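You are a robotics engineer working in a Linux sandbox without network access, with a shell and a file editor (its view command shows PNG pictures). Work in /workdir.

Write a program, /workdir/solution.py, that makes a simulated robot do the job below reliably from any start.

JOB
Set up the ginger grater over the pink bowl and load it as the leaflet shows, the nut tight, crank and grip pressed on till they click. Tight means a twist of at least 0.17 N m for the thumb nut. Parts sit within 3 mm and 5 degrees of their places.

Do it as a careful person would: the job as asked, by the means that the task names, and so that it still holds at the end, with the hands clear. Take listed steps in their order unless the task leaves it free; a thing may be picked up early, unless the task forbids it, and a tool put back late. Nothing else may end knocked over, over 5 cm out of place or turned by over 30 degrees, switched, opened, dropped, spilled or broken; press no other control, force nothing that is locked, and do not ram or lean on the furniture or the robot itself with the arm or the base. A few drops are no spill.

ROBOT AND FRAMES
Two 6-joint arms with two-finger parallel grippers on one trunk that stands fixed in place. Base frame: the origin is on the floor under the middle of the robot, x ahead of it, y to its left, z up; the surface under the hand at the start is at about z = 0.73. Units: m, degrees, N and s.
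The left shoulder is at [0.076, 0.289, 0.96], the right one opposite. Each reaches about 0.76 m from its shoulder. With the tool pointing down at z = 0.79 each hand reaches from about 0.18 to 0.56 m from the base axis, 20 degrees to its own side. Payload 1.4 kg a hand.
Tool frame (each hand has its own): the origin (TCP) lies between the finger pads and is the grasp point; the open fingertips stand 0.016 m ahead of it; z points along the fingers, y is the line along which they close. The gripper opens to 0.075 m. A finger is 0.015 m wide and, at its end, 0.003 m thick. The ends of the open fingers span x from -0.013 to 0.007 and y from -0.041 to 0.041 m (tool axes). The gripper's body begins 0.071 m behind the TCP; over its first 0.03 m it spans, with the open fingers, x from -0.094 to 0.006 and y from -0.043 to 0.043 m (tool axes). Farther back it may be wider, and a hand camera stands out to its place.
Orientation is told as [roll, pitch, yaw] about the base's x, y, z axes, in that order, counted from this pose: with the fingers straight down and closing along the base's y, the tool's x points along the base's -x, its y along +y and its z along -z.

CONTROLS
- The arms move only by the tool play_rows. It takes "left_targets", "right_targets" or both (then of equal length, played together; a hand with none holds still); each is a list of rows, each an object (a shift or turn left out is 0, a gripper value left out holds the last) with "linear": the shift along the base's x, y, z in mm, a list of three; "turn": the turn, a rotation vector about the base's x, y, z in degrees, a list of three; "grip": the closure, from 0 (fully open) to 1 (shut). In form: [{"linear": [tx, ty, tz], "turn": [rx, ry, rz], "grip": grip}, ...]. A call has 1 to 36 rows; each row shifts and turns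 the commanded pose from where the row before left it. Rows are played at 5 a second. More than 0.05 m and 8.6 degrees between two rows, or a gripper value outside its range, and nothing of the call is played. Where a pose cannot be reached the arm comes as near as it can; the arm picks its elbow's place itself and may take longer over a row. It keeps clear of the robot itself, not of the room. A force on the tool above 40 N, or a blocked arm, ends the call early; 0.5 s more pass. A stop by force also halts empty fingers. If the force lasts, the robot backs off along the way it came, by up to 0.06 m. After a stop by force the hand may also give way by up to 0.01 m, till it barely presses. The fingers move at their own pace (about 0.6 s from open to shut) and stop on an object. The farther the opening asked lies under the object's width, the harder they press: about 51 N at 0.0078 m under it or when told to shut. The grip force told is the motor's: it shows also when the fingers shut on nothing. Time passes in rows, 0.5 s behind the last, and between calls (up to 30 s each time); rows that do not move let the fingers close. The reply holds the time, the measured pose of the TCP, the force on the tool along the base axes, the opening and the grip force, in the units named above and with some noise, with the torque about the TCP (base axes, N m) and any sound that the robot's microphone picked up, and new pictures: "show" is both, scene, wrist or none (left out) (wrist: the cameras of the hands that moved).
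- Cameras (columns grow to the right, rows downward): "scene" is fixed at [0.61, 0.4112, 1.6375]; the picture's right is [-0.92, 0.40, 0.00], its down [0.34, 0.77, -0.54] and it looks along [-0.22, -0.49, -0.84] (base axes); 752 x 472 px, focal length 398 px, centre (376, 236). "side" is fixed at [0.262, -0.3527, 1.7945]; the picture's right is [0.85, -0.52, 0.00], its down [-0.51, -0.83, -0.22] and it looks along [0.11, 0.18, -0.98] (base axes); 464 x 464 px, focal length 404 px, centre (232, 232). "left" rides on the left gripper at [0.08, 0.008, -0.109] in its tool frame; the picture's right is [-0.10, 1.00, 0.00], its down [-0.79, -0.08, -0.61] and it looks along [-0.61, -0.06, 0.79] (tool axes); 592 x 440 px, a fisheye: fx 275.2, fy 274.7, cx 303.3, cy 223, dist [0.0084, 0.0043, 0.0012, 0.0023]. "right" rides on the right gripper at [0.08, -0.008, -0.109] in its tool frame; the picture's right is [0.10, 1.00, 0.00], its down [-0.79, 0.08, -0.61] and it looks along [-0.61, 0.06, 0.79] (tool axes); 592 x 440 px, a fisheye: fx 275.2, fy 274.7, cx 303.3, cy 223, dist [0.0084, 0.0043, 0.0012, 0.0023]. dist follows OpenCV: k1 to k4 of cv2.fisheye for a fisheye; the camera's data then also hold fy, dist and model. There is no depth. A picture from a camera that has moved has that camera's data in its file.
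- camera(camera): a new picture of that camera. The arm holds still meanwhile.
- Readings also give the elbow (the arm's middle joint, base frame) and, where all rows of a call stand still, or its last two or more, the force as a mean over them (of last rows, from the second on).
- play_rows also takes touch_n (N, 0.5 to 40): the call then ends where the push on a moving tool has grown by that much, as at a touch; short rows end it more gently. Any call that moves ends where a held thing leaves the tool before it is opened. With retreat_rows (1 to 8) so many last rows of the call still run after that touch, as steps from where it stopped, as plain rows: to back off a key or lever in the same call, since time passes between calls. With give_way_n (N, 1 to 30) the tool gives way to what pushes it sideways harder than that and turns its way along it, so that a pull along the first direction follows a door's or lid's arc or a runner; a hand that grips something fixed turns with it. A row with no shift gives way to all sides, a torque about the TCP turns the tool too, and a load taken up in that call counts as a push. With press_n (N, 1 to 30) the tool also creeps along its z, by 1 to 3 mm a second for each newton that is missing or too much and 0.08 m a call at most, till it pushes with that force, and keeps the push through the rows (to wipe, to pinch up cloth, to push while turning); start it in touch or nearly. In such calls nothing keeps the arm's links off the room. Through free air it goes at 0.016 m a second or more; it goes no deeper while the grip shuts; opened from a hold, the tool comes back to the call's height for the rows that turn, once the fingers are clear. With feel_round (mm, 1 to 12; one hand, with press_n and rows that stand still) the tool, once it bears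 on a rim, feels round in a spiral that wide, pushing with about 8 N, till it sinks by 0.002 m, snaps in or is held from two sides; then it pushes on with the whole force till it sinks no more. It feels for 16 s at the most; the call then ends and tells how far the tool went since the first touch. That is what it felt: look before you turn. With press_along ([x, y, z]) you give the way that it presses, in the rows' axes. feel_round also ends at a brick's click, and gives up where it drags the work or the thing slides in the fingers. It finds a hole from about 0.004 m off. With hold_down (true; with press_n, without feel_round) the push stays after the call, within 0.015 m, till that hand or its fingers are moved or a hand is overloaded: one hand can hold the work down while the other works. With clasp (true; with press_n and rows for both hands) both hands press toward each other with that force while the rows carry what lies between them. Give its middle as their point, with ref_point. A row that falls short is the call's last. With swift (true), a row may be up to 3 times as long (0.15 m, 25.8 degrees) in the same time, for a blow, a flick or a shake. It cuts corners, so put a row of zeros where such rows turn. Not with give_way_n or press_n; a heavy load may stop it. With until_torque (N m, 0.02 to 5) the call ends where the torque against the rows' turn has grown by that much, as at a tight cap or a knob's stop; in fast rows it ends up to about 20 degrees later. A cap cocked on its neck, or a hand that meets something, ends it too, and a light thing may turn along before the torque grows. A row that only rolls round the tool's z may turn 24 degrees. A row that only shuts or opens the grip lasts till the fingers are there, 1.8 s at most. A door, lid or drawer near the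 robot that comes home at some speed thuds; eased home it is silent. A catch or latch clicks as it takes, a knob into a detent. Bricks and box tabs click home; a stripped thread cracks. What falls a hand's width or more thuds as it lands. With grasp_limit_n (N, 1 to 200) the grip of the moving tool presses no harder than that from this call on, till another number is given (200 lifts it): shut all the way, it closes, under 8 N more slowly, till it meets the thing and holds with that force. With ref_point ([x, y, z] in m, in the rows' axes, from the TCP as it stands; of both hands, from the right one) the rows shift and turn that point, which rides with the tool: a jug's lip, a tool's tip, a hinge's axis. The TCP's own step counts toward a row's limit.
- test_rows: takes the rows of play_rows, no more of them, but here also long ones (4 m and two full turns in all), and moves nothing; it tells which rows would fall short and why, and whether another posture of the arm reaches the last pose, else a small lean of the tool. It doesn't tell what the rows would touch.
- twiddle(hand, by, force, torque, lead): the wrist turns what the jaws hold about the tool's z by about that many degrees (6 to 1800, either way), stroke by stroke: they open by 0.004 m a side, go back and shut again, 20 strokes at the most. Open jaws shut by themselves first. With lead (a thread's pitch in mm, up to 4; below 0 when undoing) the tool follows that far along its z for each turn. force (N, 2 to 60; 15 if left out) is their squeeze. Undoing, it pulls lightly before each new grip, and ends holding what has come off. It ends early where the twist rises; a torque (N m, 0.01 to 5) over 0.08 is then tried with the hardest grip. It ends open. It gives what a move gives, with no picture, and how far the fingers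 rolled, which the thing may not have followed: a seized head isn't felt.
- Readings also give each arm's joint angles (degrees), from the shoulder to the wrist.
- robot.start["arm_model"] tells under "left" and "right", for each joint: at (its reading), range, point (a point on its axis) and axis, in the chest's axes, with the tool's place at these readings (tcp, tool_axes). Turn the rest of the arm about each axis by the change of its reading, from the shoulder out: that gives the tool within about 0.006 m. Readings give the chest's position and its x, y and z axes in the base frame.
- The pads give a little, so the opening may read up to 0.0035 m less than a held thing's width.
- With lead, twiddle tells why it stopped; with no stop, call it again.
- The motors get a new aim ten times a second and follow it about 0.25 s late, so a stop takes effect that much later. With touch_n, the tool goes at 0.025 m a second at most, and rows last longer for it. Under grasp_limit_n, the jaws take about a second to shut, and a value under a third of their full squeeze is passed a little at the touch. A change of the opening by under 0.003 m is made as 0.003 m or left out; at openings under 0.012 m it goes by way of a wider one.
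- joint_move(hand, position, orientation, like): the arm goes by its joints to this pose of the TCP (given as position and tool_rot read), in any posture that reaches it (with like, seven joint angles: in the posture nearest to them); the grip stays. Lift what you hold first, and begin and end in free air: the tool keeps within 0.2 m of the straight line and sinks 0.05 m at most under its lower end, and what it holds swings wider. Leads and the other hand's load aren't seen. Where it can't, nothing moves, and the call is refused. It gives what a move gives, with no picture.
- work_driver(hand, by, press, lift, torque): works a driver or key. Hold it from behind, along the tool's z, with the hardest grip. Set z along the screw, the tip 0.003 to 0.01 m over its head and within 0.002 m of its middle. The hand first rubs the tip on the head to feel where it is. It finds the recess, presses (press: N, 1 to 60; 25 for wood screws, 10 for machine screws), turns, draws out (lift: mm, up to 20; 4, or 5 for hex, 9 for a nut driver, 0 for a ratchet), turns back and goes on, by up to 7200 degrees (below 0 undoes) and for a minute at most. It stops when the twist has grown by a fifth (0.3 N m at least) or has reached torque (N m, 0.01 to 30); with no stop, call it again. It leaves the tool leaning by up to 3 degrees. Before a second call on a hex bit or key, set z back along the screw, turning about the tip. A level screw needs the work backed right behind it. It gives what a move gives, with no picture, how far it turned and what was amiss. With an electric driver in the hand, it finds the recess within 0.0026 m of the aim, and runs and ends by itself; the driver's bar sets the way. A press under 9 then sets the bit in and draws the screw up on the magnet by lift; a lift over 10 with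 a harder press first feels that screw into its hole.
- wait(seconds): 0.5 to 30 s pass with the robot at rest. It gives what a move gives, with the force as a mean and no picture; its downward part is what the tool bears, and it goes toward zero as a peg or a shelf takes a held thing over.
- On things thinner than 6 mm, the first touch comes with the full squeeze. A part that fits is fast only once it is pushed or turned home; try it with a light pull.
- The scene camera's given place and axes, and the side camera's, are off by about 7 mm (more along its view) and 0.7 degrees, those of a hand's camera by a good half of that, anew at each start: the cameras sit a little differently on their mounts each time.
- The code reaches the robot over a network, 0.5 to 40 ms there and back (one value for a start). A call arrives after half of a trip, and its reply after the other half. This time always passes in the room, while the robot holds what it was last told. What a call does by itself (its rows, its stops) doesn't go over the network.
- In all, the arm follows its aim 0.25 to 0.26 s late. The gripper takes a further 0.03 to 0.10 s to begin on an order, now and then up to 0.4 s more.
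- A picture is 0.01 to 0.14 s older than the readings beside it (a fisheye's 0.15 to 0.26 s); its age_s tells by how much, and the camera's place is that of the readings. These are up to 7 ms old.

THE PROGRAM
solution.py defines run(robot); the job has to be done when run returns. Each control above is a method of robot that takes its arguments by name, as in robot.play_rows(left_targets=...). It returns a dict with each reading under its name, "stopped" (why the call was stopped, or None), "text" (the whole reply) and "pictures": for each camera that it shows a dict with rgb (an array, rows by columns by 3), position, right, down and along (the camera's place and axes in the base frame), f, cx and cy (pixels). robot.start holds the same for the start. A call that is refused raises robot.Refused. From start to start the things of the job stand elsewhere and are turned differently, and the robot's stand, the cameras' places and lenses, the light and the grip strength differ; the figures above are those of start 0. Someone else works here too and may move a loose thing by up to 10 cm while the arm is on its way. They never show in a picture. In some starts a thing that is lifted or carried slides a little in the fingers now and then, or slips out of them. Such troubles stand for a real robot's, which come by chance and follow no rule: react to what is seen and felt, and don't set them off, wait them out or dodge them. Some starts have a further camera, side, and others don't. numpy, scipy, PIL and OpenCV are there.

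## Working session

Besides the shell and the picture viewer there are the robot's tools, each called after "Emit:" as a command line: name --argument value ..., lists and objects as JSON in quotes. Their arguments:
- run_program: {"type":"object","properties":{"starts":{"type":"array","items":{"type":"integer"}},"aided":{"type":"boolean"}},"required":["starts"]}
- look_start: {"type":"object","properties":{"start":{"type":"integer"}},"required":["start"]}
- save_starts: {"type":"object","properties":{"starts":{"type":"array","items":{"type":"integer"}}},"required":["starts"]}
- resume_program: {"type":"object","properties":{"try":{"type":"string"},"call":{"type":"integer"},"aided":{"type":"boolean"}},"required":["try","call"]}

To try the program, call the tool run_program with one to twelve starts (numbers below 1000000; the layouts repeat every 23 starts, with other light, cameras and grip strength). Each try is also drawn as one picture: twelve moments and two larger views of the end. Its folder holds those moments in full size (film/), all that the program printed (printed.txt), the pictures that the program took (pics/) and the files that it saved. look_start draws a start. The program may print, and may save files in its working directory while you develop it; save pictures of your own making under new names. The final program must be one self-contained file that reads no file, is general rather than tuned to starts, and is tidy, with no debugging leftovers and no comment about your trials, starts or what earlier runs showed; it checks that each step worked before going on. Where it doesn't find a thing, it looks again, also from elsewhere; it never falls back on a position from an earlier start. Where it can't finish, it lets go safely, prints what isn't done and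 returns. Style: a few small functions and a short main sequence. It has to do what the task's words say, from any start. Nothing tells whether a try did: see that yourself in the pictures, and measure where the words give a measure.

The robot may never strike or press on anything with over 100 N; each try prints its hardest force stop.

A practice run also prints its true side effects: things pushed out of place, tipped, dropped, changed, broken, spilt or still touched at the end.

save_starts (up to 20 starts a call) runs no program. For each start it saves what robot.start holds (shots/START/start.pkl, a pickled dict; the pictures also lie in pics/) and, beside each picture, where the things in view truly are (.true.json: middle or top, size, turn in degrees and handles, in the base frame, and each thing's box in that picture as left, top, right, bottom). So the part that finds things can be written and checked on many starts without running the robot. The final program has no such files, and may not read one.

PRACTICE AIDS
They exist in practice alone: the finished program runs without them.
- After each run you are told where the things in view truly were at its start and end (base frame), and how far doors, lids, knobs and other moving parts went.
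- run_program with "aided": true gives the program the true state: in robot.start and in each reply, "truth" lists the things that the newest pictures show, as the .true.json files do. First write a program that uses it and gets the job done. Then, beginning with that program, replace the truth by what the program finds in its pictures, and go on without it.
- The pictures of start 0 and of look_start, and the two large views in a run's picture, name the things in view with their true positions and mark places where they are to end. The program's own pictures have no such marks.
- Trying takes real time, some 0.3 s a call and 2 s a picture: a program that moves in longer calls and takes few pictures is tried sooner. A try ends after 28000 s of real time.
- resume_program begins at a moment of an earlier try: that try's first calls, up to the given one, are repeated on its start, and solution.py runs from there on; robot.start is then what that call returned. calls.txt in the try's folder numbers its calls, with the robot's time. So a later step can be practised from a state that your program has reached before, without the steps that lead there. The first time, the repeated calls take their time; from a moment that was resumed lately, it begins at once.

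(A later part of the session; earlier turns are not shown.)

```bash
cd /workdir; ./L 019 72 | sed 's/ sd .*//' | head -170
```

```text
 74 grp l base 0.87 150 d [-0.6 -2.8 1.9 -0.4 0.8 -0.6]
 74 see l base 0.90 97 d [-0.3 -0.2 0.4 0.3 0. -0.2]
 74 see l column 0.80 186 d [-0. 0. 0.1 0. -0. 0.]
 75 !! play_rows None right hand out of reach, approached as far as the arm can: row 16 (row 16: the arm would meet the other arm; short by 0.012 m an
 75 SETBACK the right arm was held up
 76 !! play_rows None right hand out of reach, approached as far as the arm can: row 1 (row 1: the arm would meet the other arm; short by 0.02 m and 4
 76 SETBACK the right arm was held up
 79 grp r base 0.67 216 d [0.6 -3. -1.5 0.7 -0.6 -0.3]
 79 see r base 0.85 142 d [-1. -0.2 -0.3 1.2 0.2 -0.6]
 79 see r column 0.74 90 d [-1.4 -1. 0.6 -0.4 -0. -0.2]
 81 grp l base 0.82 144 d [1.2 -1.1 0. -0.5 0.3 0.1]
 81 see l base 0.91 105 d [-0.2 -0.6 0.6 -0.1 -0.1 0.2]
 81 see l column 0.81 190 d [-0. 0.1 0. 0. -0. -0.]
 82 grp r base 0.72 236 d [-0.6 0.4 0. 0.4 0.2 -0.1]
 82 see r base 0.86 147 d [-0.1 0.3 0.1 0.2 0.1 -0.]
 82 see r column 0.72 92 d [-0.3 -1.1 0.4 0.4 2. -1.5]
 82 > line_up left column _ 17.30
 82 miss [-0.19 -2.14 13.36 0.32 2.06 -1.84] F -2.65
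 83 miss [-0.15 -0.46 17.85 0.26 0.17 -0.58] F -3.29
 84 miss [0.1 0.58 18.98 -0.02 -0.23 0.08] F -2.79
 85 miss [0.9 0.44 18.76 0.09 -0.22 0.16] F -2.11
 86 miss [0.23 -0.3 17.18 -0.22 0.07 0.1] F -1.25
 87 miss [0.77 0.43 17.35 0.09 -0.32 0.16] F -1.65
 88 miss [-0.76 -0.76 17.32 -0.32 0.16 0.11] F -1.07
 89 miss [-2.39 0.09 15.03 0.06 0.37 -0.15] F -2.76
 91 grp l base 0.79 139 d [-0.5 1.4 0.5 -0.4 0.4 0.4]
 91 see l base 0.82 93 d [-0.6 0.5 0.8 0.1 0. 0.4]
 91 see l column 0.82 193 d [0.4 0.9 -0.3 -0.3 -1.9 1.4]
 92 grp r base 0.76 245 d [-0.8 -0. -0. 0.4 0. -0.1]
 92 see r base 0.87 146 d [-0.1 -0.1 0. 0.1 0. -0.]
 92 see r column 0.79 97 d [-1.2 -1.2 0.7 0.2 2.2 -0.5]
 92 > line_up left column _ 16.80
 92 miss [-0.17 -0.61 17.04 -0.3 -0.03 0.63] F -3.01
 93 miss [0.93 -1.43 16.93 -0.31 -0.04 -0.07] F -2.36
 94 miss [-0.04 0.04 17.07 -0.02 0.17 0.09] F -1.61
 94 > slide_in left column _
 94 miss [-0.04 0.04 17.07 -0.02 0.17 0.09] F -1.61
 95 miss [0.56 0.1 16.5 0.09 -0.13 -0.02] F 1.26
 96 miss [1.41 0.06 15.59 0.09 -0.23 -0.12] F 3.67
 97 miss [1.3 0.45 15.65 0.19 -0.33 -0.13] F 3.83
 98 miss [1.44 -0.21 15.25 -0.11 -0.23 0.01] F 5.70
 98 = 15.25
 99 grp l base 0.78 138 d [1.9 -1.1 -1.4 -0.7 0.2 -0.1]
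 99 see l base 0.86 99 d [0.6 -0.8 -0.6 -0.1 -0.1 0.1]
 99 see l column 0.85 199 d [1.1 1.3 -0.3 -0.1 -2.2 0.5]
 100 grp r base 0.59 191 d [-0.8 0. -0.1 0.4 0.1 -0.1]
 100 see r base 0.85 140 d [-0. -0.1 0. 0.1 0. -0.]
 100 see r column 0.76 92 d [-1.6 -0.9 2. -0. 1.8 -0.7]
 100 > let_go left base
 104 grp l base 0.59 229 d [-0.1 0.3 0.4 0.5 -0.4 0.]
 104 see l base 0.91 122 d [-0.1 -0. 0.4 0. -0.1 -0.]
 104 see l column 0.63 122 d [-0.8 0. -4. 0.7 -2.6 -0.3]
 105 grp r base 0.60 229 d [-0.6 -0.2 -0.2 0.2 0. 0.]
 105 see r base 0.87 154 d [-0.2 -0.2 -0.1 0.1 0. 0.]
 105 see r column 0.65 106 d [4.6 -2.4 -11.7 -0. 1.7 -0.6]
 105 miss [2.94 -1.72 3.25 0.61 -1.21 -1.2]
 105 SNAP column cpu 8.58 t 117.50
 105 > fetch housing _ (left right)
 106 > pick right housing [1.4 -0. 60.2 179.3 -0. -15.7] 60.00
 110 see r housing 0.75 294 d [-3.5 5.6 3.4 0.4 0.1 1.7]
 112 see r housing 0.68 280 d [-0.3 -0.6 -0.6 -0. -0.3 0.3]
 114 see r housing 0.60 245 d [0.3 0.2 -0.1 0.2 -0.2 -0.1]
 119 see r housing 0.60 249 d [-0.1 0.4 0.8 0.2 0.1 -0.1]
 122 grp r column 0.79 198 d [-5.5 -3.7 -0.6 -0.5 -1.1 -0.1]
 122 see r column 0.73 37 d [-0.5 1. 1.9 -2.8 -0.6 1.]
 122 see r housing 0.63 264 d [0.2 -0. 0.1 0. -0.1 -0.1]
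 125 grp l column 0.66 387 d [-2.5 -1.7 -0.5 -0.7 0.5 -1.]
 125 see l column 0.81 75 d [0.1 0.9 -5.3 1.5 2.5 0.2]
 125 see l housing 0.80 318 d [-1.1 0.9 0.4 -0.1 0.3 -0.3]
 127 grp l column 0.71 374 d [-0.1 -0.8 0.4 0.3 -0.3 -0.2]
 127 see l column 0.75 45 d [-2.1 -1. -1.4 -1.2 0.5 0.1]
 127 see l housing 0.83 316 d [-0.8 -1.4 0.2 -0.1 0.1 0.1]
 128 grp r column 0.76 203 d [-1.1 -0.5 0. -0.5 -1.4 -0.5]
 128 see r column 0.61 37 d [-1.7 -0.3 1.2 -1.2 2.6 1.]
 128 see r housing 0.63 266 d [0.2 0. 0.1 0. -0.1 -0.]
 128 > line_up right housing _ 20
 128 miss [1.06 -6.53 17.81 1.92 -1.98 -0.19] F -3.78
 129 miss [1.84 0.29 17.66 -0.09 -0.31 -0.09] F -5.35
 130 miss [-1.03 -0.59 18.14 -0.2 0.08 0.06] F -5.45
 131 miss [1.43 0.93 18.8 -0.1 -0.12 0.02] F -5.14
 132 miss [0.18 0.43 19.33 -0.1 -0.12 0.12] F -2.84
 133 miss [-0.29 -0.28 19.78 -0.1 -0.1 -0.08] F -0.94
 134 miss [-0.11 -0.11 20.02 0.19 0.21 -0.12] F -5.36
 135 grp l column 0.71 377 d [1.3 0.6 0. -0.1 -0.3 -0.2]
 135 see l column 0.70 32 d [1.6 1.4 -0.9 2.8 0.5 -0.3]
 135 see l housing 0.85 331 d [0.6 1.1 -0.1 0.2 -0.1 -0.1]
 136 grp r column 0.78 218 d [-1.4 0.2 0.3 -1.1 -1.4 -0.2]
 136 see r column 0.75 43 d [-1. 0.3 2.2 -0.9 -0.3 0.5]
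 136 see r housing 0.64 268 d [0.1 0. 0. 0. -0.1 -0.]
 136 > line_up right housing _ 19.50
 136 miss [1.51 0.95 17.42 -0.82 1.28 -0.11] F -5.35
 137 miss [-0.2 0.02 21.8 0.09 0.32 0.05] F -6.68
 138 miss [-1.32 0.94 22.33 0.28 0.43 0.01] F -6.66
 139 miss [-0.05 0.52 19.3 0.1 -0.08 0.13] F -5.84
 140 miss [0.54 -0.87 18.73 -0.28 -0.39 0.09] F -2.04
 141 miss [0.18 -0.11 16.76 -0.19 -0.18 -0.02] F -1.75
 142 miss [0.94 -0.66 18.05 -0.19 -0.27 -0.12] F -1.61
 143 miss [-0.4 0.21 19.6 0.19 0.14 -0.08] F -4.06
 144 > slide_in right housing _
 144 miss [0.13 0.61 19.22 0.19 0.13 -0.08] F -7.09
 145 miss [0.39 -1.84 10.18 -0.59 -0.22 0.36] F -2.47
 146 miss [0.76 -0.55 -0.47 -0.59 0.09 0.08] F -0.65
 147 miss [0.03 -1.5 -1.8 -0.5 0.1 0.16] F 1.96
 148 miss [0.13 -1.41 -1.87 -0.31 0.3 0.23] F -0.06
 149 miss [-0.4 -1.79 -1.99 -0.3 0.31 0.13] F 0.09
 150 miss [0.33 -1.58 -2.49 -0.3 0. 0.21] F 3.39
 150 = -2.49
 151 grp l column 0.71 326 d [0.2 0.4 0.9 0.1 -0.1 -0.2]
 151 see l column 0.12 1 d [-0. -0.1 -0. 0. 0. 0.]
 151 see l housing 0.85 299 d [-0.1 0.5 0.8 0.1 0.2 -0.1]
 152 grp r column 0.83 234 d [0.1 -0.1 -0.5 -0.1 -0.7 -0.3]
 152 see r column 0.75 69 d [0.1 0.1 -0.2 0.1 -0.1 0.]
 152 see r housing 0.64 267 d [0.1 0. 0.1 -0. -0. 0.]
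 152 > let_go right column
 156 grp l column 0.58 279 d [1.8 -0.2 -1.5 0.9 -0.7 -0.2]
 156 see l column 0.13 2 d [0. -0. -0. 0. 0. -0.]
 156 see l housing 0.82 290 d [1.2 0.5 -1.4 2.3 -0.7 0.1]
 157 grp r column 0.70 486 d [-0.9 1.2 0.2 -0. 0.3 -0.2]
 157 see r column 0.62 21 d [0.5 -0.1 0.1 -0. -0. 0.]
 157 see r housing 0.70 298 d [0.5 0.5 0.3 -0.2 -0.1 0.1]
 157 miss [0.1 -0.67 -2.49 1.54 0.14 0.69]
 157 SNAP housing cpu 23.82 t 181.10
 157 > fetch hopper _ (left right)
 159 > pick right hopper [0. 2.7 51.5 116.4 116.4 -20.5] 64.00
 163 see r hopper 0.66 124 d [-2.6 -4.2 0.5 -1. 0.7 0.8]
 165 see r hopper 0.62 137 d [-0.5 -0. -1.1 -0.1 0.2 -0.1]
 167 see r hopper 0.68 168 d [0.7 0.2 0.7 -0. 0.1 0.1]
 171 see r hopper 0.67 160 d [0.5 -0.7 0.3 -0. -0. 0.2]
 174 grp r housing 0.54 240 d [-3.7 -3.2 -0.3 -0.2 0.1 -0.2]
 174 see r housing 0.50 153 d [-4.1 -3.5 -0.3 -0.3 0.4 0.4]
 174 see r hopper 0.72 172 d [0. 0.2 0.1 -0.1 0. 0.1]
 176 grp l housing 0.60 364 d [3.1 2.5 2.3 0.3 -1.2 0.3]
 176 see l housing 0.82 267 d [-0.3 0.2 -0.5 0.1 0.1 0.1]
 176 see l hopper 0.89 112 d [-4.4 -2.5 0.2 -0.1 0.6 -0.1]
 178 grp l housing 0.77 409 d [-0.2 -0.6 -0.3 -0.2 -0.1 0.1]
 178 see l housing 0.73 234 d [-0.5 -0.4 -0. 0. -0.1 0.1]
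 178 see l hopper 0.94 118 d [-0.4 0. -0.6 0.1 0.1 0.1]
 179 grp r housing 0.50 249 d [1.9 -0.3 -0.9 0.2 -0.4 -0.4]
 179 see r housing 0.31 96 d [1.5 0.3 0.6 -0.1 -0.2 0.1]
 179 see r hopper 0.77 183 d [-0.1 0.2 0.2 -0.1 0.1 -0.]
 179 > line_up right hopper _ 15.40
 179 miss [-0.56 1.04 16.06 -0.04 0.32 0.21] F -3.49
 180 miss [0.91 0.6 14.66 0.08 -0.15 0.27] F -5.40
 181 miss [-0.88 1.11 14.32 0.27 0.04 -0.09] F -7.70
 182 miss [0.71 0.09 15.45 0.08 -0.07 -0.06] F -5.90
 183 miss [0.39 -0.97 14.61 -0.23 0.01 -0.09] F -6.90
 184 miss [-1.27 -0.26 16.06 0.06 0.22 -0.16] F -4.18
 185 miss [0.63 -0.48 16.09 -0.13 0.03 0.2] F -2.00
 186 miss [0.54 1.18 12.33 0.17 0.04 0.11] F -6.40
 188 grp l housing 0.64 337 d [-0. 0.4 0.1 0.7 -0.3 0.1]
 188 see l housing 0.71 230 d [-0.3 -0.2 -0. 0. -0. 0.]
 188 see l hopper 0.87 109 d [-0.2 1.3 -0.3 0.3 0.1 0.1]
 189 grp r housing 0.47 237 d [2.8 -0.1 -0.2 -0.4 -0.5 0.]
 189 see r housing 0.38 120 d [2.3 0.3 0.2 0. -0.3 0.1]
 189 see r hopper 0.75 179 d [-0. 0.2 0.1 -0.1 0.1 -0.]
 189 > line_up right hopper _ 14.90
 189 miss [-0.22 1.4 15.47 0.36 0.11 0.16] F -4.80
 190 miss [-0.06 -0.33 15.25 -0.03 -0.29 -0.01] F -7.61
 190 > slide_in right hopper _
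 190 miss [-0.06 -0.33 15.25 -0.03 -0.29 -0.01] F -7.61
 191 miss [-1.22 1.55 8.69 0.14 0.38 0.16] F -5.59
 192 miss [-1.15 0.86 -1.19 0.04 0.37 0.06] F -3.68
 193 miss [-1.06 0.88 -1.37 -0.05 0.28 0.09] F 1.29
 194 miss [-1.09 1.4 -1.97 -0.04 0.09 0.26] F -2.03
 195 miss [-1.77 1.01 -2.07 -0.05 0.28 0.29] F 0.54
 195 = -2.07
 196 grp l housing 0.57 272 d [-0.4 -0.3 0.9 -0.2 -0.1 0.5]
 196 see l housing 0.66 209 d [-0.2 -0.1 0.1 0.1 0.2 0.2]
 196 see l hopper 0.82 70 d [0.6 -1. 0.5 -0.2 -0.1 0.]
 197 grp r housing 0.48 258 d [2.1 -0.3 -1.3 0.5 -0.3 -0.3]
```

```bash
cd /workdir && ls && wc -l src/*.py dev/*.py && cat src/10_geometry.py src/15_kinematics.py src/20_shapes.py
```

```text
L
dev
old
pics
runs
shots
solution.py
src
start0
v
    88 src/10_geometry.py
    43 src/15_kinematics.py
   121 src/20_shapes.py
    92 src/30_parts.py
   149 src/40_vision.py
   145 src/50_world.py
   121 src/60_arm.py
   148 src/65_plan.py
    41 src/67_grasps.py
   127 src/75_handle.py
    10 dev/build.py
    15 dev/d_base.py
    26 dev/d_fing.py
    26 dev/d_fing2.py
    30 dev/d_fing3.py
     9 dev/d_hous.py
    19 dev/d_more.py
    44 dev/d_more2.py
    72 dev/dims.py
    23 dev/e_arm.py
    35 dev/e_arm2.py
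    31 dev/gather.py
   100 dev/hooks.py
    15 dev/kin_test.py
    26 dev/layouts.py
   110 dev/lib0.py
    26 dev/load.py
     7 dev/m1.py
    13 dev/m2.py
    20 dev/show.py
     9 dev/sub.py
    11 dev/t1.py
    17 dev/t_body.py
    18 dev/t_body2.py
    21 dev/t_col.py
    20 dev/t_dbg.py
    15 dev/t_dbg2.py
    26 dev/t_plan.py
    23 dev/vw.py
  1892 total
"""Assembles the ginger grater. Lengths are in mm, angles in degrees, poses are 4 x 4 matrices."""
import contextlib
import functools
import itertools
import math

import cv2
import numpy as np
from scipy.sparse.csgraph import dijkstra
from scipy.spatial import ConvexHull
from scipy.spatial.distance import cdist

TABLE = 730.0
EYE = np.eye(4)


class Setback(Exception):
    """A step did not work out."""


# ---------------------------------------------------------------- poses

def shift(x=0.0, y=0.0, z=0.0):
    pose = np.zeros(np.broadcast(x, y, z).shape + (4, 4)) + EYE
    pose[..., 0, 3], pose[..., 1, 3], pose[..., 2, 3] = x, y, z
    return pose


def turn(axis, angle):
    i, j = {"x": (1, 2), "y": (2, 0), "z": (0, 1)}[axis]
    pose = np.zeros(np.shape(angle) + (4, 4)) + EYE
    pose[..., i, i] = pose[..., j, j] = np.cos(np.radians(angle))
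    pose[..., j, i] = np.sin(np.radians(angle))
    pose[..., i, j] = -pose[..., j, i]
    return pose


inv = np.linalg.inv


def at(pose, points):
    origin = pose[:3, 3] if pose.ndim == 2 else pose[..., None, :3, 3]
    return np.asarray(points, float) @ pose[..., :3, :3].swapaxes(-1, -2) + origin


def from_step(step):
    """The pose for a step: a shift and a rotation vector, six numbers in all."""
    pose = shift(*step[:3])
    pose[:3, :3] = cv2.Rodrigues(np.radians(np.asarray(step[3:], float)))[0]
    return pose


def to_step(pose):
    return np.r_[pose[:3, 3], np.degrees(cv2.Rodrigues(pose[:3, :3])[0].ravel())]


def carry(pose):
    """The matrix that turns a small step in the pose's own axes into the same step in the outer axes."""
    matrix = np.kron(np.eye(2), pose[:3, :3])
    matrix[:3, 3:] = np.radians(np.cross(pose[:3, 3], pose[:3, :3].T).T)
    return matrix


def on_table(x, y, yaw=0.0):
    return shift(x, y, TABLE) @ turn("z", yaw)


def yaw_of(pose):
    return np.degrees(np.arctan2(pose[..., 1, 0], pose[..., 0, 0]))


def wrap(angle, period=360):
    return (angle + period / 2) % period - period / 2


def norm(vectors):
    return np.sqrt((np.asarray(vectors) ** 2).sum(-1))


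def unit(vectors):
    return np.asarray(vectors) / (norm(vectors)[..., None] + 1e-12)


def spread(*deviations):
    """A covariance from six standard deviations, or from one for shifts and one for turns."""
    return np.diag(np.square(np.repeat(deviations, 6 // len(deviations)).astype(float)))


# ---------------------------------------------------------------- the arms' geometry

SHOULDER = {"left": np.array([60.0, 300, 960]), "right": np.array([60.0, -300, 960])}
LOWEST, HIGHEST = np.array([-110, -60, 24, -86, -84, -116]), np.array([110, 114, 165, 86, 84, 116])
STIFFNESS = np.radians([86, 86, 86, 10.8, 10.8, 10.8]) * 1000


def links(side, joints):
    """The frames of the six links and of the tool."""
    a = np.moveaxis(joints, -1, 0)
    steps = [shift(*SHOULDER[side]) @ turn("z", a[0]), shift(20) @ turn("y", a[1]), shift(z=264) @ turn("y", a[2] - 90),
             shift(245, 0, 60) @ turn("y", a[3]), shift(74) @ turn("z", a[4]), turn("x", a[5]),
             turn("y", 90) @ shift(44, 0, 166.3)]
    return list(itertools.accumulate(steps, np.matmul))


def joints_for(side, tool):
    """The joint angles for tool poses, whatever their limits; the elbow comes out straight where the arm is too short."""
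    wrist = tool[..., :3, 3] - tool[..., :3, :3] @ (44, 0, 166.3) - SHOULDER[side]
    heading = np.arctan2(wrist[..., 1], wrist[..., 0])
    ahead = np.cos(heading) * tool[..., 0, 2] + np.sin(heading) * tool[..., 1, 2]
    aside = np.cos(heading)[..., None] * tool[..., 1, :3] - np.sin(heading)[..., None] * tool[..., 0, :3]
    pitch = np.arctan2(-tool[..., 2, 2], ahead)
    out, up = norm(wrist[..., :2]) - 20 - 74 * np.cos(pitch), wrist[..., 2] + 74 * np.sin(pitch)
    upper, fore = 264, math.hypot(245, 60)
    bend = np.arccos(np.clip((out ** 2 + up ** 2 - upper ** 2 - fore ** 2) / (2 * upper * fore), -1, 1))
    lean = np.arctan2(out, up) - np.arctan2(fore * np.sin(bend), upper + fore * np.cos(bend))
    elbow = bend + math.atan2(60, 245)
    return np.degrees(np.stack([heading, lean, elbow, pitch - lean - elbow + np.pi / 2,
                                np.arcsin(np.clip(aside[..., 2], -1, 1)), np.arctan2(aside[..., 0], aside[..., 1])], -1))


def slack(joints):
    """How far the joints are from their nearest limit."""
    return np.minimum(joints - LOWEST, HIGHEST - joints).min(-1)


def joint_slopes(side, joints):
    """The tool's step, in its own axes, for a degree of each joint."""
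    *frames, tool = links(side, joints)
    return np.array([carry(inv(tool) @ frame)[:, axis] for frame, axis in zip(frames, (5, 4, 4, 4, 5, 3))]).T


# ---------------------------------------------------------------- solids

ANY, RED, PINK, TAN, DARK, GLASS = range(6)


class Solid:
    """A convex piece. Its lines are rows of point, direction, radius, taper, side and length:
    creases have no radius, the others are the flanks of round stretches."""

    def __init__(self, corners, lines):
        self.corners, self.lines = np.asarray(corners, float), np.vstack(lines)
        self.planes = np.unique(ConvexHull(self.corners).equations.round(5), axis=0).astype(np.float32)

    def span(self, origin, rays, grow):
        """Where each ray enters and leaves the piece."""
        rate = self.planes[:, :3] @ rays.T + np.float32(1e-9)
        reach = (grow - self.planes[:, :3] @ origin - self.planes[:, 3]).astype(np.float32)[:, None] / rate
        return np.where(rate < 0, reach, 0).max(0), np.where(rate > 0, reach, 1e9).min(0)

    def gap(self, points):
        return (self.planes[:, :3] @ points.T.astype(np.float32) + self.planes[:, 3:]).max(0)


def rod(a, b, ra=0.0, rb=None):
    a, b, rb = np.array(a, float), np.array(b, float), ra if rb is None else rb
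    length = norm(b - a)
    count = int(np.clip(length / 1.5, 2, 40))
    rows = [[*(a + (b - a) * s), *unit(b - a), ra + (rb - ra) * s, (rb - ra) / length, side, length / count]
            for s in (np.arange(count) + 1) / (count + 1) for side in ((1, -1) if ra or rb else (1,))]
    return np.array(rows)


def circle(frame, radius, count):
    angles = np.arange(count) * 2 * np.pi / count
    return at(frame, np.c_[np.cos(angles), np.sin(angles), 0 * angles] * radius)


def ring(frame, radius, tube=0.0):
    count = int(np.clip(radius * 4, 16, 100))
    points = circle(frame, radius, count)
    ways = unit(np.cross(frame[:3, 2], points - frame[:3, 3]))
    return np.vstack([np.c_[points, ways, np.tile([tube, 0, side, 2 * np.pi * radius / count], (count, 1))]
                      for side in ((1, -1) if tube else (1,))])


def box(x, y, z, fillet=0.0):
    corners = np.array(list(itertools.product(x, y, z)), float)
    outward = np.sign(corners - corners.mean(0))
    core = corners - outward * fillet
    lines = [rod(core[i], core[i | bit], fillet) for i in range(8) for bit in (1, 2, 4) if not i & bit]
    bulges = unit(list(itertools.product((0, 1), repeat=3)))
    return Solid(np.vstack([core + outward * fillet * bulge for bulge in bulges[:8 if fillet else 1]]), lines)


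def wedge(low, high):
    """The piece between two level rectangles, each given as x range, y range and height."""
    corners = np.array([(x, y, z) for xs, ys, z in (low, high) for x in xs for y in ys], float)
    return Solid(corners, [rod(corners[i], corners[i | bit]) for i in range(8) for bit in (1, 2, 4) if not i & bit])


def slab(x, y, z, corner):
    """A plate with round corners."""
    middles = [(x[0] + corner, y[0] + corner), (x[1] - corner, y[0] + corner),
               (x[1] - corner, y[1] - corner), (x[0] + corner, y[1] - corner)]
    lines = [rod((*m, z[0]), (*m, z[1]), corner) for m in middles]
    for i, out in enumerate(np.array([(0, -1), (1, 0), (0, 1), (-1, 0)]) * corner):
        lines += [rod((*(middles[i] + out), h), (*(middles[(i + 1) % 4] + out), h)) for h in z]
    return Solid(np.vstack([circle(shift(*m, h), corner, 12) for m in middles for h in z]), lines)


def lathe(profile, frame=EYE, creases=None):
    """A turned piece, from pairs of height and radius along the frame's z."""
    lines = [rod(at(frame, (0, 0, h0)), at(frame, (0, 0, h1)), r0, r1)
             for (h0, r0), (h1, r1) in zip(profile, profile[1:])]
    lines += [ring(frame @ shift(z=h), r) for i, (h, r) in enumerate(profile) if creases is None or i in creases]
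    return Solid(np.vstack([circle(frame @ shift(z=h), r, 24) for h, r in profile]), lines)


class Shape:
    """Convex pieces less convex cuts, with the lines that a picture can show of them. It has a tint up to some height."""

    def __init__(self, solids, cuts=(), marks=(), tint=ANY, tinted_to=np.inf):
        self.solids, self.cuts, self.tint, self.tinted_to = solids, cuts, tint, tinted_to
        self.corners = np.vstack([s.corners for s in solids])
        self.middle, self.half = (self.corners.max(0) + self.corners.min(0)) / 2, np.ptp(self.corners, axis=0) / 2
        lines = np.vstack([s.lines for s in solids] + [c.lines[c.lines[:, 6] == 0] for c in cuts])
        across = 0.9 * unit(np.cross(lines[:, 3:6], (0.31, 0.57, 0.76)))
        around = [math.cos(a) * across + math.sin(a) * np.cross(lines[:, 3:6], across) for a in np.arange(24) * np.pi / 12]
        filled = np.mean([self.gap(lines[:, :3] + step) < 0 for step in around], axis=0)
        self.lines = np.vstack([lines[(lines[:, 6] > 0) | (abs(abs(filled - 0.5) - 0.25) < 0.18)], *marks])

    def gap(self, points):
        """About how far the points lie outside."""
        return np.max([np.min([s.gap(points) for s in self.solids], 0)] + [-c.gap(points) for c in self.cuts], 0)

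    def hides(self, origin, points):
        """Whether the shape stands between the origin and each point."""
        rays = (points - origin).astype(np.float32)
        gaps = [c.span(origin, rays, 0.5) for c in self.cuts]
        hidden = np.zeros(len(points), bool)
        for solid in self.solids:
            enter, leave = solid.span(origin, rays, -0.25)
            for near, far in gaps * min(len(gaps), 3):
                enter = np.where((near <= enter) & (enter < far), far, enter)
            hidden |= enter < np.minimum(leave, 1)
        return hidden

    def outline(self, origin):
        """Points, directions, lengths and tints of the lines as seen from the origin, hidden ones included."""
        point, way, (radius, taper, side, length) = self.lines[:, :3], self.lines[:, 3:6], self.lines[:, 6:].T
        along = ((origin - point) * way).sum(1)
        toward = origin - point - along[:, None] * way
        facing = (radius + taper * along) / (norm(toward) + 1e-9)
        toward, seen = unit(toward), abs(facing) < 0.98
        out = facing[:, None] * toward + (side * np.sqrt(np.maximum(1 - facing ** 2, 0)))[:, None] * np.cross(way, toward)
        point = point + radius[:, None] * out
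        seen &= (abs(point - self.middle) < self.half + 1).all(1)
        tint = np.where(point[:, 2] < self.tinted_to, self.tint, ANY)
        return point[seen], (way + taper[:, None] * out)[seen], length[seen], tint[seen]
```

```bash
cd /workdir && cat src/30_parts.py src/40_vision.py
```

```text
# ---------------------------------------------------------------- the parts

def both(half, middle=0.0):
    return middle - half, middle + half


def square(half, z, x=0.0, y=0.0):
    return both(half, x), both(half, y), z


def base_shape():
    posts = [lathe([(15.65, 2.9), (31, 2.9)], shift(60, -52.1)), lathe([(15.65, 4), (26.7, 4), (28.2, 2.5)], shift(60, 30), (1,))]
    corners = [[[94.2 * x, 64.1 * y, 9.8, -y * math.sin(a), x * math.cos(a), 0, 5.8, 0, side, 4]]
               for x, y, side in itertools.product((1, -1), repeat=3) for a in np.radians([15, 30, 45, 60, 75])]
    return Shape([box(both(100), both(69.9), (4, 15.65), 5.8), *posts], [], [ring(shift(-39, 0, 16.4), 34.8, 2.3), *corners], RED, 19)


def bowl_shape():
    wall = [(0, 28), (10, 42), (22, 52), (38, 59), (60, 62)]
    shape = Shape([lathe(wall)], [lathe([(max(h, 3), r - 3) for h, r in wall] + [(99, 59)])], tint=PINK)
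    flank = ring(shift(z=48), 25, 50) * (0.4, 0.4, 1, 1, 1, 1, 1, 1, 1, 2)
    shape.lines = np.vstack([ring(shift(z=60), 63.5), flank[flank[:, 8] == 1]])
    shape.half[:2] = 63.5
    return shape


def finger_shape():
    tip, middle, root = ((-5.6, 7.7), (-0.7, 1.75), 12.5), ((-26.7, 8.1), (0.2, 6.3), -14.5), ((-48.6, 8.5), (1.1, 16.7), -40)
    shape = Shape([wedge(middle, tip), wedge(root, middle), wedge(((-66, 9), (1.5, 23), -60), root)], tint=DARK)
    shape.lines = shape.lines[shape.lines[:, 2] > -39.9]
    return shape


def pinch(point, yaw=0.0, bite=8.0, lean=0.0, tilts=range(-180, 180, 10)):
    """Tool poses that close on a point along one line, with the fingertips so far past the point."""
    return [shift(*point) @ turn("z", yaw) @ turn("x", lean) @ turn("z", flip) @ turn("y", 180 + tilt) @ shift(z=bite - 16)
            for flip in (0, 180) for tilt in tilts]


class Kind:
    """What is known of a part beforehand. It looks the same so many folds round its z, and goes into place down its z."""

    def __init__(self, shape, pinches=(), folds=1, rests=(EYE,), squeeze=200):
        self.shape, self.rests, self.squeeze = shape, np.array(rests), squeeze
        self.folds = turn("z", np.arange(folds) * 360 / folds)
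        self.grasps = np.array([grasp for _, grasps in pinches for grasp in grasps])
        self.widths = np.array([width for width, grasps in pinches for _ in grasps])
        points = np.vstack([shape.corners, shape.lines[:, :3]])
        self.skin = points[np.unique((points / 14).round(), axis=0, return_index=True)[1]]


ROUND = 24
FINGER = finger_shape()
PALM = Shape([box((-94, 6), both(43), (-85, -62)), lathe([(-200, 30), (-85, 30)], shift(-44))])
BASE = Kind(base_shape())
BOWL = Kind(bowl_shape(), [(4, pinch((59.5, 0, 52), 90, lean=8))], ROUND, squeeze=25)
COLUMN = Kind(Shape([slab(both(18), both(53), (0, 6), 8), box(both(16), both(15, 11), (3.4, 52), 2.6),
                     box(*square(10.1, (52, 67.9), y=11)), wedge(square(10.1, 67.9, y=11), square(8, 70, y=11))],
                    [lathe([(0, 4.6), (6, 4.6)], shift(y=41)), lathe([(0, 3.6), (6, 3.6)], shift(y=-41))],
                    tint=RED, tinted_to=52.5),
              [(30, pinch((0, 11, 40))), (32, pinch((0, 11, 40), 90))])
NUT = Kind(Shape([lathe([(0, 8), (6.4, 8)]), lathe([(6.4, 12.1), (19, 12.1)])], [lathe([(0, 2.9), (19, 2.9)])], tint=TAN),
           [(24.2, pinch((0, 0, 13), bite=7))], ROUND)
BARREL = shift(z=52.3) @ turn("y", 90)
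HOUSING = Kind(Shape([lathe([(-39.3, 30), (39.3, 30)], BARREL), box((-37, 34.06), both(20.9), (67.3, 97)),
                      box((-14.5, 25.6), both(17.5), (0, 21))],
                     [lathe([(-39.3, 25.76), (34, 25.76)], BARREL), lathe([(34, 8.5), (39.3, 8.5)], BARREL),
                      box((-33.9, 31), both(17.8), (83.6, 97)), box(both(28.8, -1.5), both(14.6), (52.3, 83.6)),
                      wedge(square(12, 0, 5.5), square(10.4, 2, 5.5)), box(*square(10.4, (2, 18), 5.5))], tint=RED),
               [(41.8, pinch((0, 0, 88))), (3.1, pinch((32.5, 0, 92), 90, bite=5)), (60, pinch((0, 0, 52.3)))])
DRUM = Kind(Shape([lathe([(36.5, 28.5), (58.5, 28.5)]), lathe([(-33.4, 25.3), (36.5, 25.3)]),
                   lathe([(-44.6, 7.5), (-33.4, 7.5)]), box(*square(5.05, (-58.5, -44.6)))],
                  [lathe([(-31, 22.9), (58.5, 22.9)], creases=(1,))], [ring(shift(z=-31), 25.3)]),
            [(57, pinch((0, 0, 49), yaw)) for yaw in range(0, 90, 15)], 4, [shift(z=34) @ turn("y", -90)])
CRANK = Kind(Shape([box(*square(12, (0, 18))), box((12, 55), both(9.25), (0.2, 13.7)),
                    lathe([(0.2, 9.25), (13.7, 9.25)], shift(55)), lathe([(13.7, 4), (30, 4)], shift(55))],
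                   [wedge(square(7, 0), square(5.4, 1.5)), box(*square(5.4, (1.5, 13)))], tint=DARK, tinted_to=18.5),
             [(13.5, pinch((41, 0, 7), bite=5, lean=90))],
             rests=[shift(z=12.4) @ turn("y", 3) @ turn("x", side) for side in (90, -90)])
GRIP = Kind(Shape([lathe([(0, 11.9), (16.4, 11.9)], creases=(0,)), lathe([(16.4, 11.9), (26.8, 12.7), (33, 9.1)], creases=(1, 2))],
                  [lathe([(0, 5.8), (1.5, 4.2)]), lathe([(1.5, 4.2), (15, 4.2)], creases=())], tint=TAN),
            [(25, pinch((0, 0, 13), bite=7))], ROUND, [shift(z=11.9) @ turn("y", 88.5)])
HOPPER = Kind(Shape([box(both(32), both(17.55), (0, 56))], [box(both(28.9), both(14.45), (0, 56))]),
              [(35.1, pinch((0, 0, 44))), (64, pinch((0, 0, 44), 90))], 2, squeeze=20)
GINGER = Kind(Shape([lathe([(0, 11.4), (36, 11.4)])], tint=TAN), [(22.8, pinch((0, 0, 31), bite=6))], ROUND, squeeze=6)
PUSHER = Kind(Shape([box(both(28), both(13.6), (2, 45)), wedge((both(26), both(11.6), 0), (both(28), both(13.6), 2)),
                     wedge((both(28), both(13.6), 45), (both(26), both(11.6), 47)),
                     lathe([(47, 8), (56.5, 12.9), (66.8, 12.9), (69, 10)], creases=(1, 2))], tint=TAN),
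              [(27.2, pinch((0, 0, 39), bite=7)), (56, pinch((0, 0, 39), 90, bite=7))], 2)
CRADLE = Kind(Shape([box(both(45), both(34), (0, 24))], tint=TAN), folds=2)


# ---------------------------------------------------------------- fitting shapes to pictures

def ramp(values, none, full):
    return np.clip((values - none) / (full - none), 0, 1)


def tints_of(rgb):
    """How much each pixel is of each tint, taking the bright parts of the picture for white."""
    coarse = rgb[::8, ::8].reshape(-1, 3).astype(np.float32)
    white = np.median(coarse[coarse.sum(1) >= np.percentile(coarse.sum(1), 65)], 0)
    hue, depth, light = cv2.split(cv2.cvtColor(cv2.GaussianBlur(rgb / white, (0, 0), 0.7), cv2.COLOR_RGB2HSV))
    hues = [ramp(abs(wrap(hue - middle)), 22, 13) * ramp(depth, least, 2 * least) * ramp(light, 0.04, 0.12)
            for middle, least in ((1, 0.2), (-40, 0.2), (43, 0.14))]
    return np.array([np.ones_like(hue), *hues, ramp(light, 0.55, 0.3), np.ones_like(hue)])


class View:
    """One picture, with its lens and the frame of its camera."""

    def __init__(self, picture, camera):
        self.rgb, self.tints, self.camera = picture["rgb"], tints_of(picture["rgb"]), camera
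        self.focal = np.array([picture["f"], picture.get("fy", picture["f"])])
        self.centre = np.array([picture["cx"], picture["cy"]]) - 0.5
        self.bend = np.r_[picture["dist"][::-1], 1] if picture.get("model") == "fisheye" else None
        self.size = np.array(self.rgb.shape[1::-1])
        mix = np.array([[0.5, 0.6, 0.4], [1.3, -1.3, 0], [0.7, 0.7, -1.4]], np.float32)
        self.tones = cv2.transform(self.rgb.astype(np.float32), mix)
        self.grain = float(np.median(norm(self.tones - cv2.blur(self.tones, (3, 3)))[:200, 150:450]))

    def project(self, points):
        """Pixels of points that are given in the camera's frame."""
        if self.bend is None:
            return points[..., :2] / np.maximum(points[..., 2:], 1e-6) * self.focal + self.centre
        off = norm(points[..., :2]) + 1e-9
        angle = np.minimum(np.arctan2(off, points[..., 2]), 1.6)
        return points[..., :2] * (angle * np.polyval(self.bend, angle ** 2) / off)[..., None] * self.focal + self.centre

    def rays(self, pixels):
        flat = (np.asarray(pixels, float) - self.centre) / self.focal
        if self.bend is None:
            return unit(np.concatenate([flat, np.ones_like(flat[..., :1])], -1))
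        angle = bent = norm(flat)
        for _ in range(4):
            angle = bent / np.polyval(self.bend, angle ** 2)
        return np.concatenate([unit(flat) * np.sin(angle)[..., None], np.cos(angle)[..., None]], -1)

    def shows(self, pixels, margin=4):
        inside = ((pixels > margin) & (pixels < self.size - 1 - margin)).all(-1)
        return inside if self.bend is None else inside & (norm(pixels - self.centre) < 305 - margin)


def sample(image, pixels):
    pixels = pixels.astype(np.float32)
    return cv2.remap(image, pixels[..., 0], pixels[..., 1], cv2.INTER_LINEAR, borderMode=cv2.BORDER_REPLICATE)


def visible_lines(view, group, pose, blockers=()):
    """Points, pixels, normals, weights and tints of the lines of a group of (shape, place) at a pose in the camera's frame."""
    eye = inv(pose)[:3, 3]
    found = [(place, *shape.outline(at(inv(place), eye))) for shape, place in group]
    points = np.vstack([at(place, p) for place, p, *_ in found])
    ways = np.vstack([w @ place[:3, :3].T for place, _, w, *_ in found])
    lengths, tints = np.hstack([f[3:] for f in found])
    pixels = view.project(at(pose, points))
    tangents = (view.project(at(pose, points + 0.1 * ways)) - pixels) * 10
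    weights = np.minimum(norm(tangents) * lengths / 4, 1)
    keep = np.flatnonzero(view.shows(pixels) & (weights > 0.08))
    for shape, place in [(s, pose @ p) for s, p in group] + list(blockers):
        keep = keep[~shape.hides(inv(place)[:3, 3], at(inv(place) @ pose, points[keep]))]
    return points[keep], pixels[keep], unit(tangents[keep])[:, ::-1] * (1, -1), weights[keep], tints[keep]


def crowded(pixels, normals):
    """Which line samples have another line so close beside them that the two blur into one."""
    apart = (pixels[None] - pixels[:, None]).astype(np.float32)
    across = abs(apart[..., 0] * normals[:, None, 0] + apart[..., 1] * normals[:, None, 1])
    along = abs(apart[..., 0] * normals[:, None, 1] - apart[..., 1] * normals[:, None, 0])
    return ((across > 0.7) & (across < 2.6) & (along < 2.5) & (abs(normals @ normals.T) > 0.9)).any(1)


def edges_across(view, pixels, normals, tints, reach):
    """Offsets and strengths of the edges that cross each normal, and how well one of their sides has the right tint."""
    steps = np.arange(-reach - 2.5, reach + 2.6, 0.5)
    spots = pixels[:, None] + steps[:, None] * normals[:, None]
    aside = (normals[:, ::-1] * (1, -1))[:, None]
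    profile = sum(sample(view.tones, spots + s * aside) for s in (-1.5, -0.5, 0.5, 1.5)) / 4
    slope = norm(cv2.filter2D(profile, -1, np.array([[-0.12, -0.35, -0.35, 0, 0.35, 0.35, 0.12]], np.float32)))[:, 3:-3]
    before, peak, after = slope[:, :-2], slope[:, 1:-1], slope[:, 2:]
    offsets = steps[4:-4] + 0.25 * np.clip((after - before) / np.maximum(2 * peak - before - after, 1e-6), -1, 1)
    strengths = np.where((peak >= before) & (peak > after), np.maximum(peak - 0.5 * view.grain - 1, 0), 0)
    tinted = sample(view.tints.reshape(-1, view.size[0]), spots + np.outer(tints, (0, view.size[1]))[:, None])
    return offsets, strengths, 0.2 + 0.8 * np.maximum(tinted[:, :-8], tinted[:, 8:])


def slide(view, pixels, normals, weights, reach):
    """The shift in the picture that lays most of the lines on edges of their own direction, and how well."""
    stride = 1 + len(pixels) // 250
    pixels, normals, weights = pixels[::stride], normals[::stride], weights[::stride]
    if not hasattr(view, "edge_ways"):
        smooth = cv2.GaussianBlur(view.tones, (0, 0), 1.2)
        dx, dy = cv2.Sobel(smooth, -1, 1, 0) / 8, cv2.Sobel(smooth, -1, 0, 1) / 8
        power = (dx * dx + dy * dy).sum(-1)
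        soft = np.sqrt(power) * (np.sqrt(power) + 3 + 0.3 * view.grain) + 1e-6
        view.edge_ways = cv2.GaussianBlur(np.dstack([(dx * dx - dy * dy).sum(-1), 2 * (dx * dy).sum(-1)]) / soft[..., None], (0, 0), 1)
    steps = np.arange(-reach, reach + 0.1, 2.0)
    moves = np.array(list(itertools.product(steps, steps)))
    doubled = np.c_[normals[:, 0] ** 2 - normals[:, 1] ** 2, 2 * normals[:, 0] * normals[:, 1]] * weights[:, None]
    scores = sample(view.edge_ways, moves[:, None] + pixels).reshape(len(moves), -1) @ doubled.ravel() / weights.sum()
    best = np.argmax(scores * (1 - 0.1 * (norm(moves) / reach) ** 2))
    return moves[best], scores[best]


class Fit:
    """A pose in the camera's frame, what the picture tells of it (in the body's axes), and the share of lines found."""

    def __init__(self, pose, information=np.zeros((6, 6)), score=0.0, support=0.0, surprise=0.0):
        self.pose, self.information, self.score, self.support = pose, information, score, support
        self.merit = score - 0.003 * surprise


def fit(view, group, guess, doubt, start, search=0, blockers=(), reaches=(5, 3, 2)):
    """Lays the group's lines on the picture's edges. The doubt tells how far off the guess may be, in its own axes."""
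    pose, result, prior = start, Fit(guess), inv(doubt)
    for reach in ((search,) if search else ()) + tuple(reaches):
        points, pixels, normals, weights, tints = visible_lines(view, group, pose, blockers)
        if weights.sum() < 5:
            return Fit(guess)
        if search:
            old, new = view.rays([pixels.mean(0), pixels.mean(0) + slide(view, pixels, normals, weights, search)[0]])
            pose, search = shift(*(new - old) * norm(at(pose, points.mean(0)))) @ pose, 0
            continue
        weights = weights * np.where(crowded(pixels, normals), 0.2, 1)
        offsets, strengths, tinted = edges_across(view, pixels, normals, tints, reach)
        slopes = np.stack([((view.project(at(pose @ from_step(d), points)) - pixels) * normals).sum(1) * 100
                           for d in np.eye(6) / 100], 1)
        drift, step, rows = to_step(inv(guess) @ pose), np.zeros(6), np.arange(len(points))
        for width in np.geomspace(reach * 0.7, max(reach * 0.2, 0.5), 6):
            misses = offsets - (slopes @ step)[:, None]
            best = np.argmax(tinted * np.sqrt(strengths) / (1 + (misses / (2 * width)) ** 2), 1)
            clear = strengths[rows, best] / (strengths[rows, best] + view.grain + 3)
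            agree = 1 / (1 + (misses[rows, best] / width) ** 2) ** 2
            weighted = slopes.T * weights * clear * tinted[rows, best] * agree / width ** 2 / 2
            step = np.linalg.solve(weighted @ slopes + prior, weighted @ offsets[rows, best] - prior @ drift)
        pose, drift = pose @ from_step(step), drift + step
        found = weights @ (np.minimum(2 * clear, 1) * tinted[rows, best] * (abs(misses[rows, best]) < 0.9))
        result = Fit(pose, weighted @ slopes, found / (weights.sum() + 1), found, drift @ prior @ drift)
    return result
```

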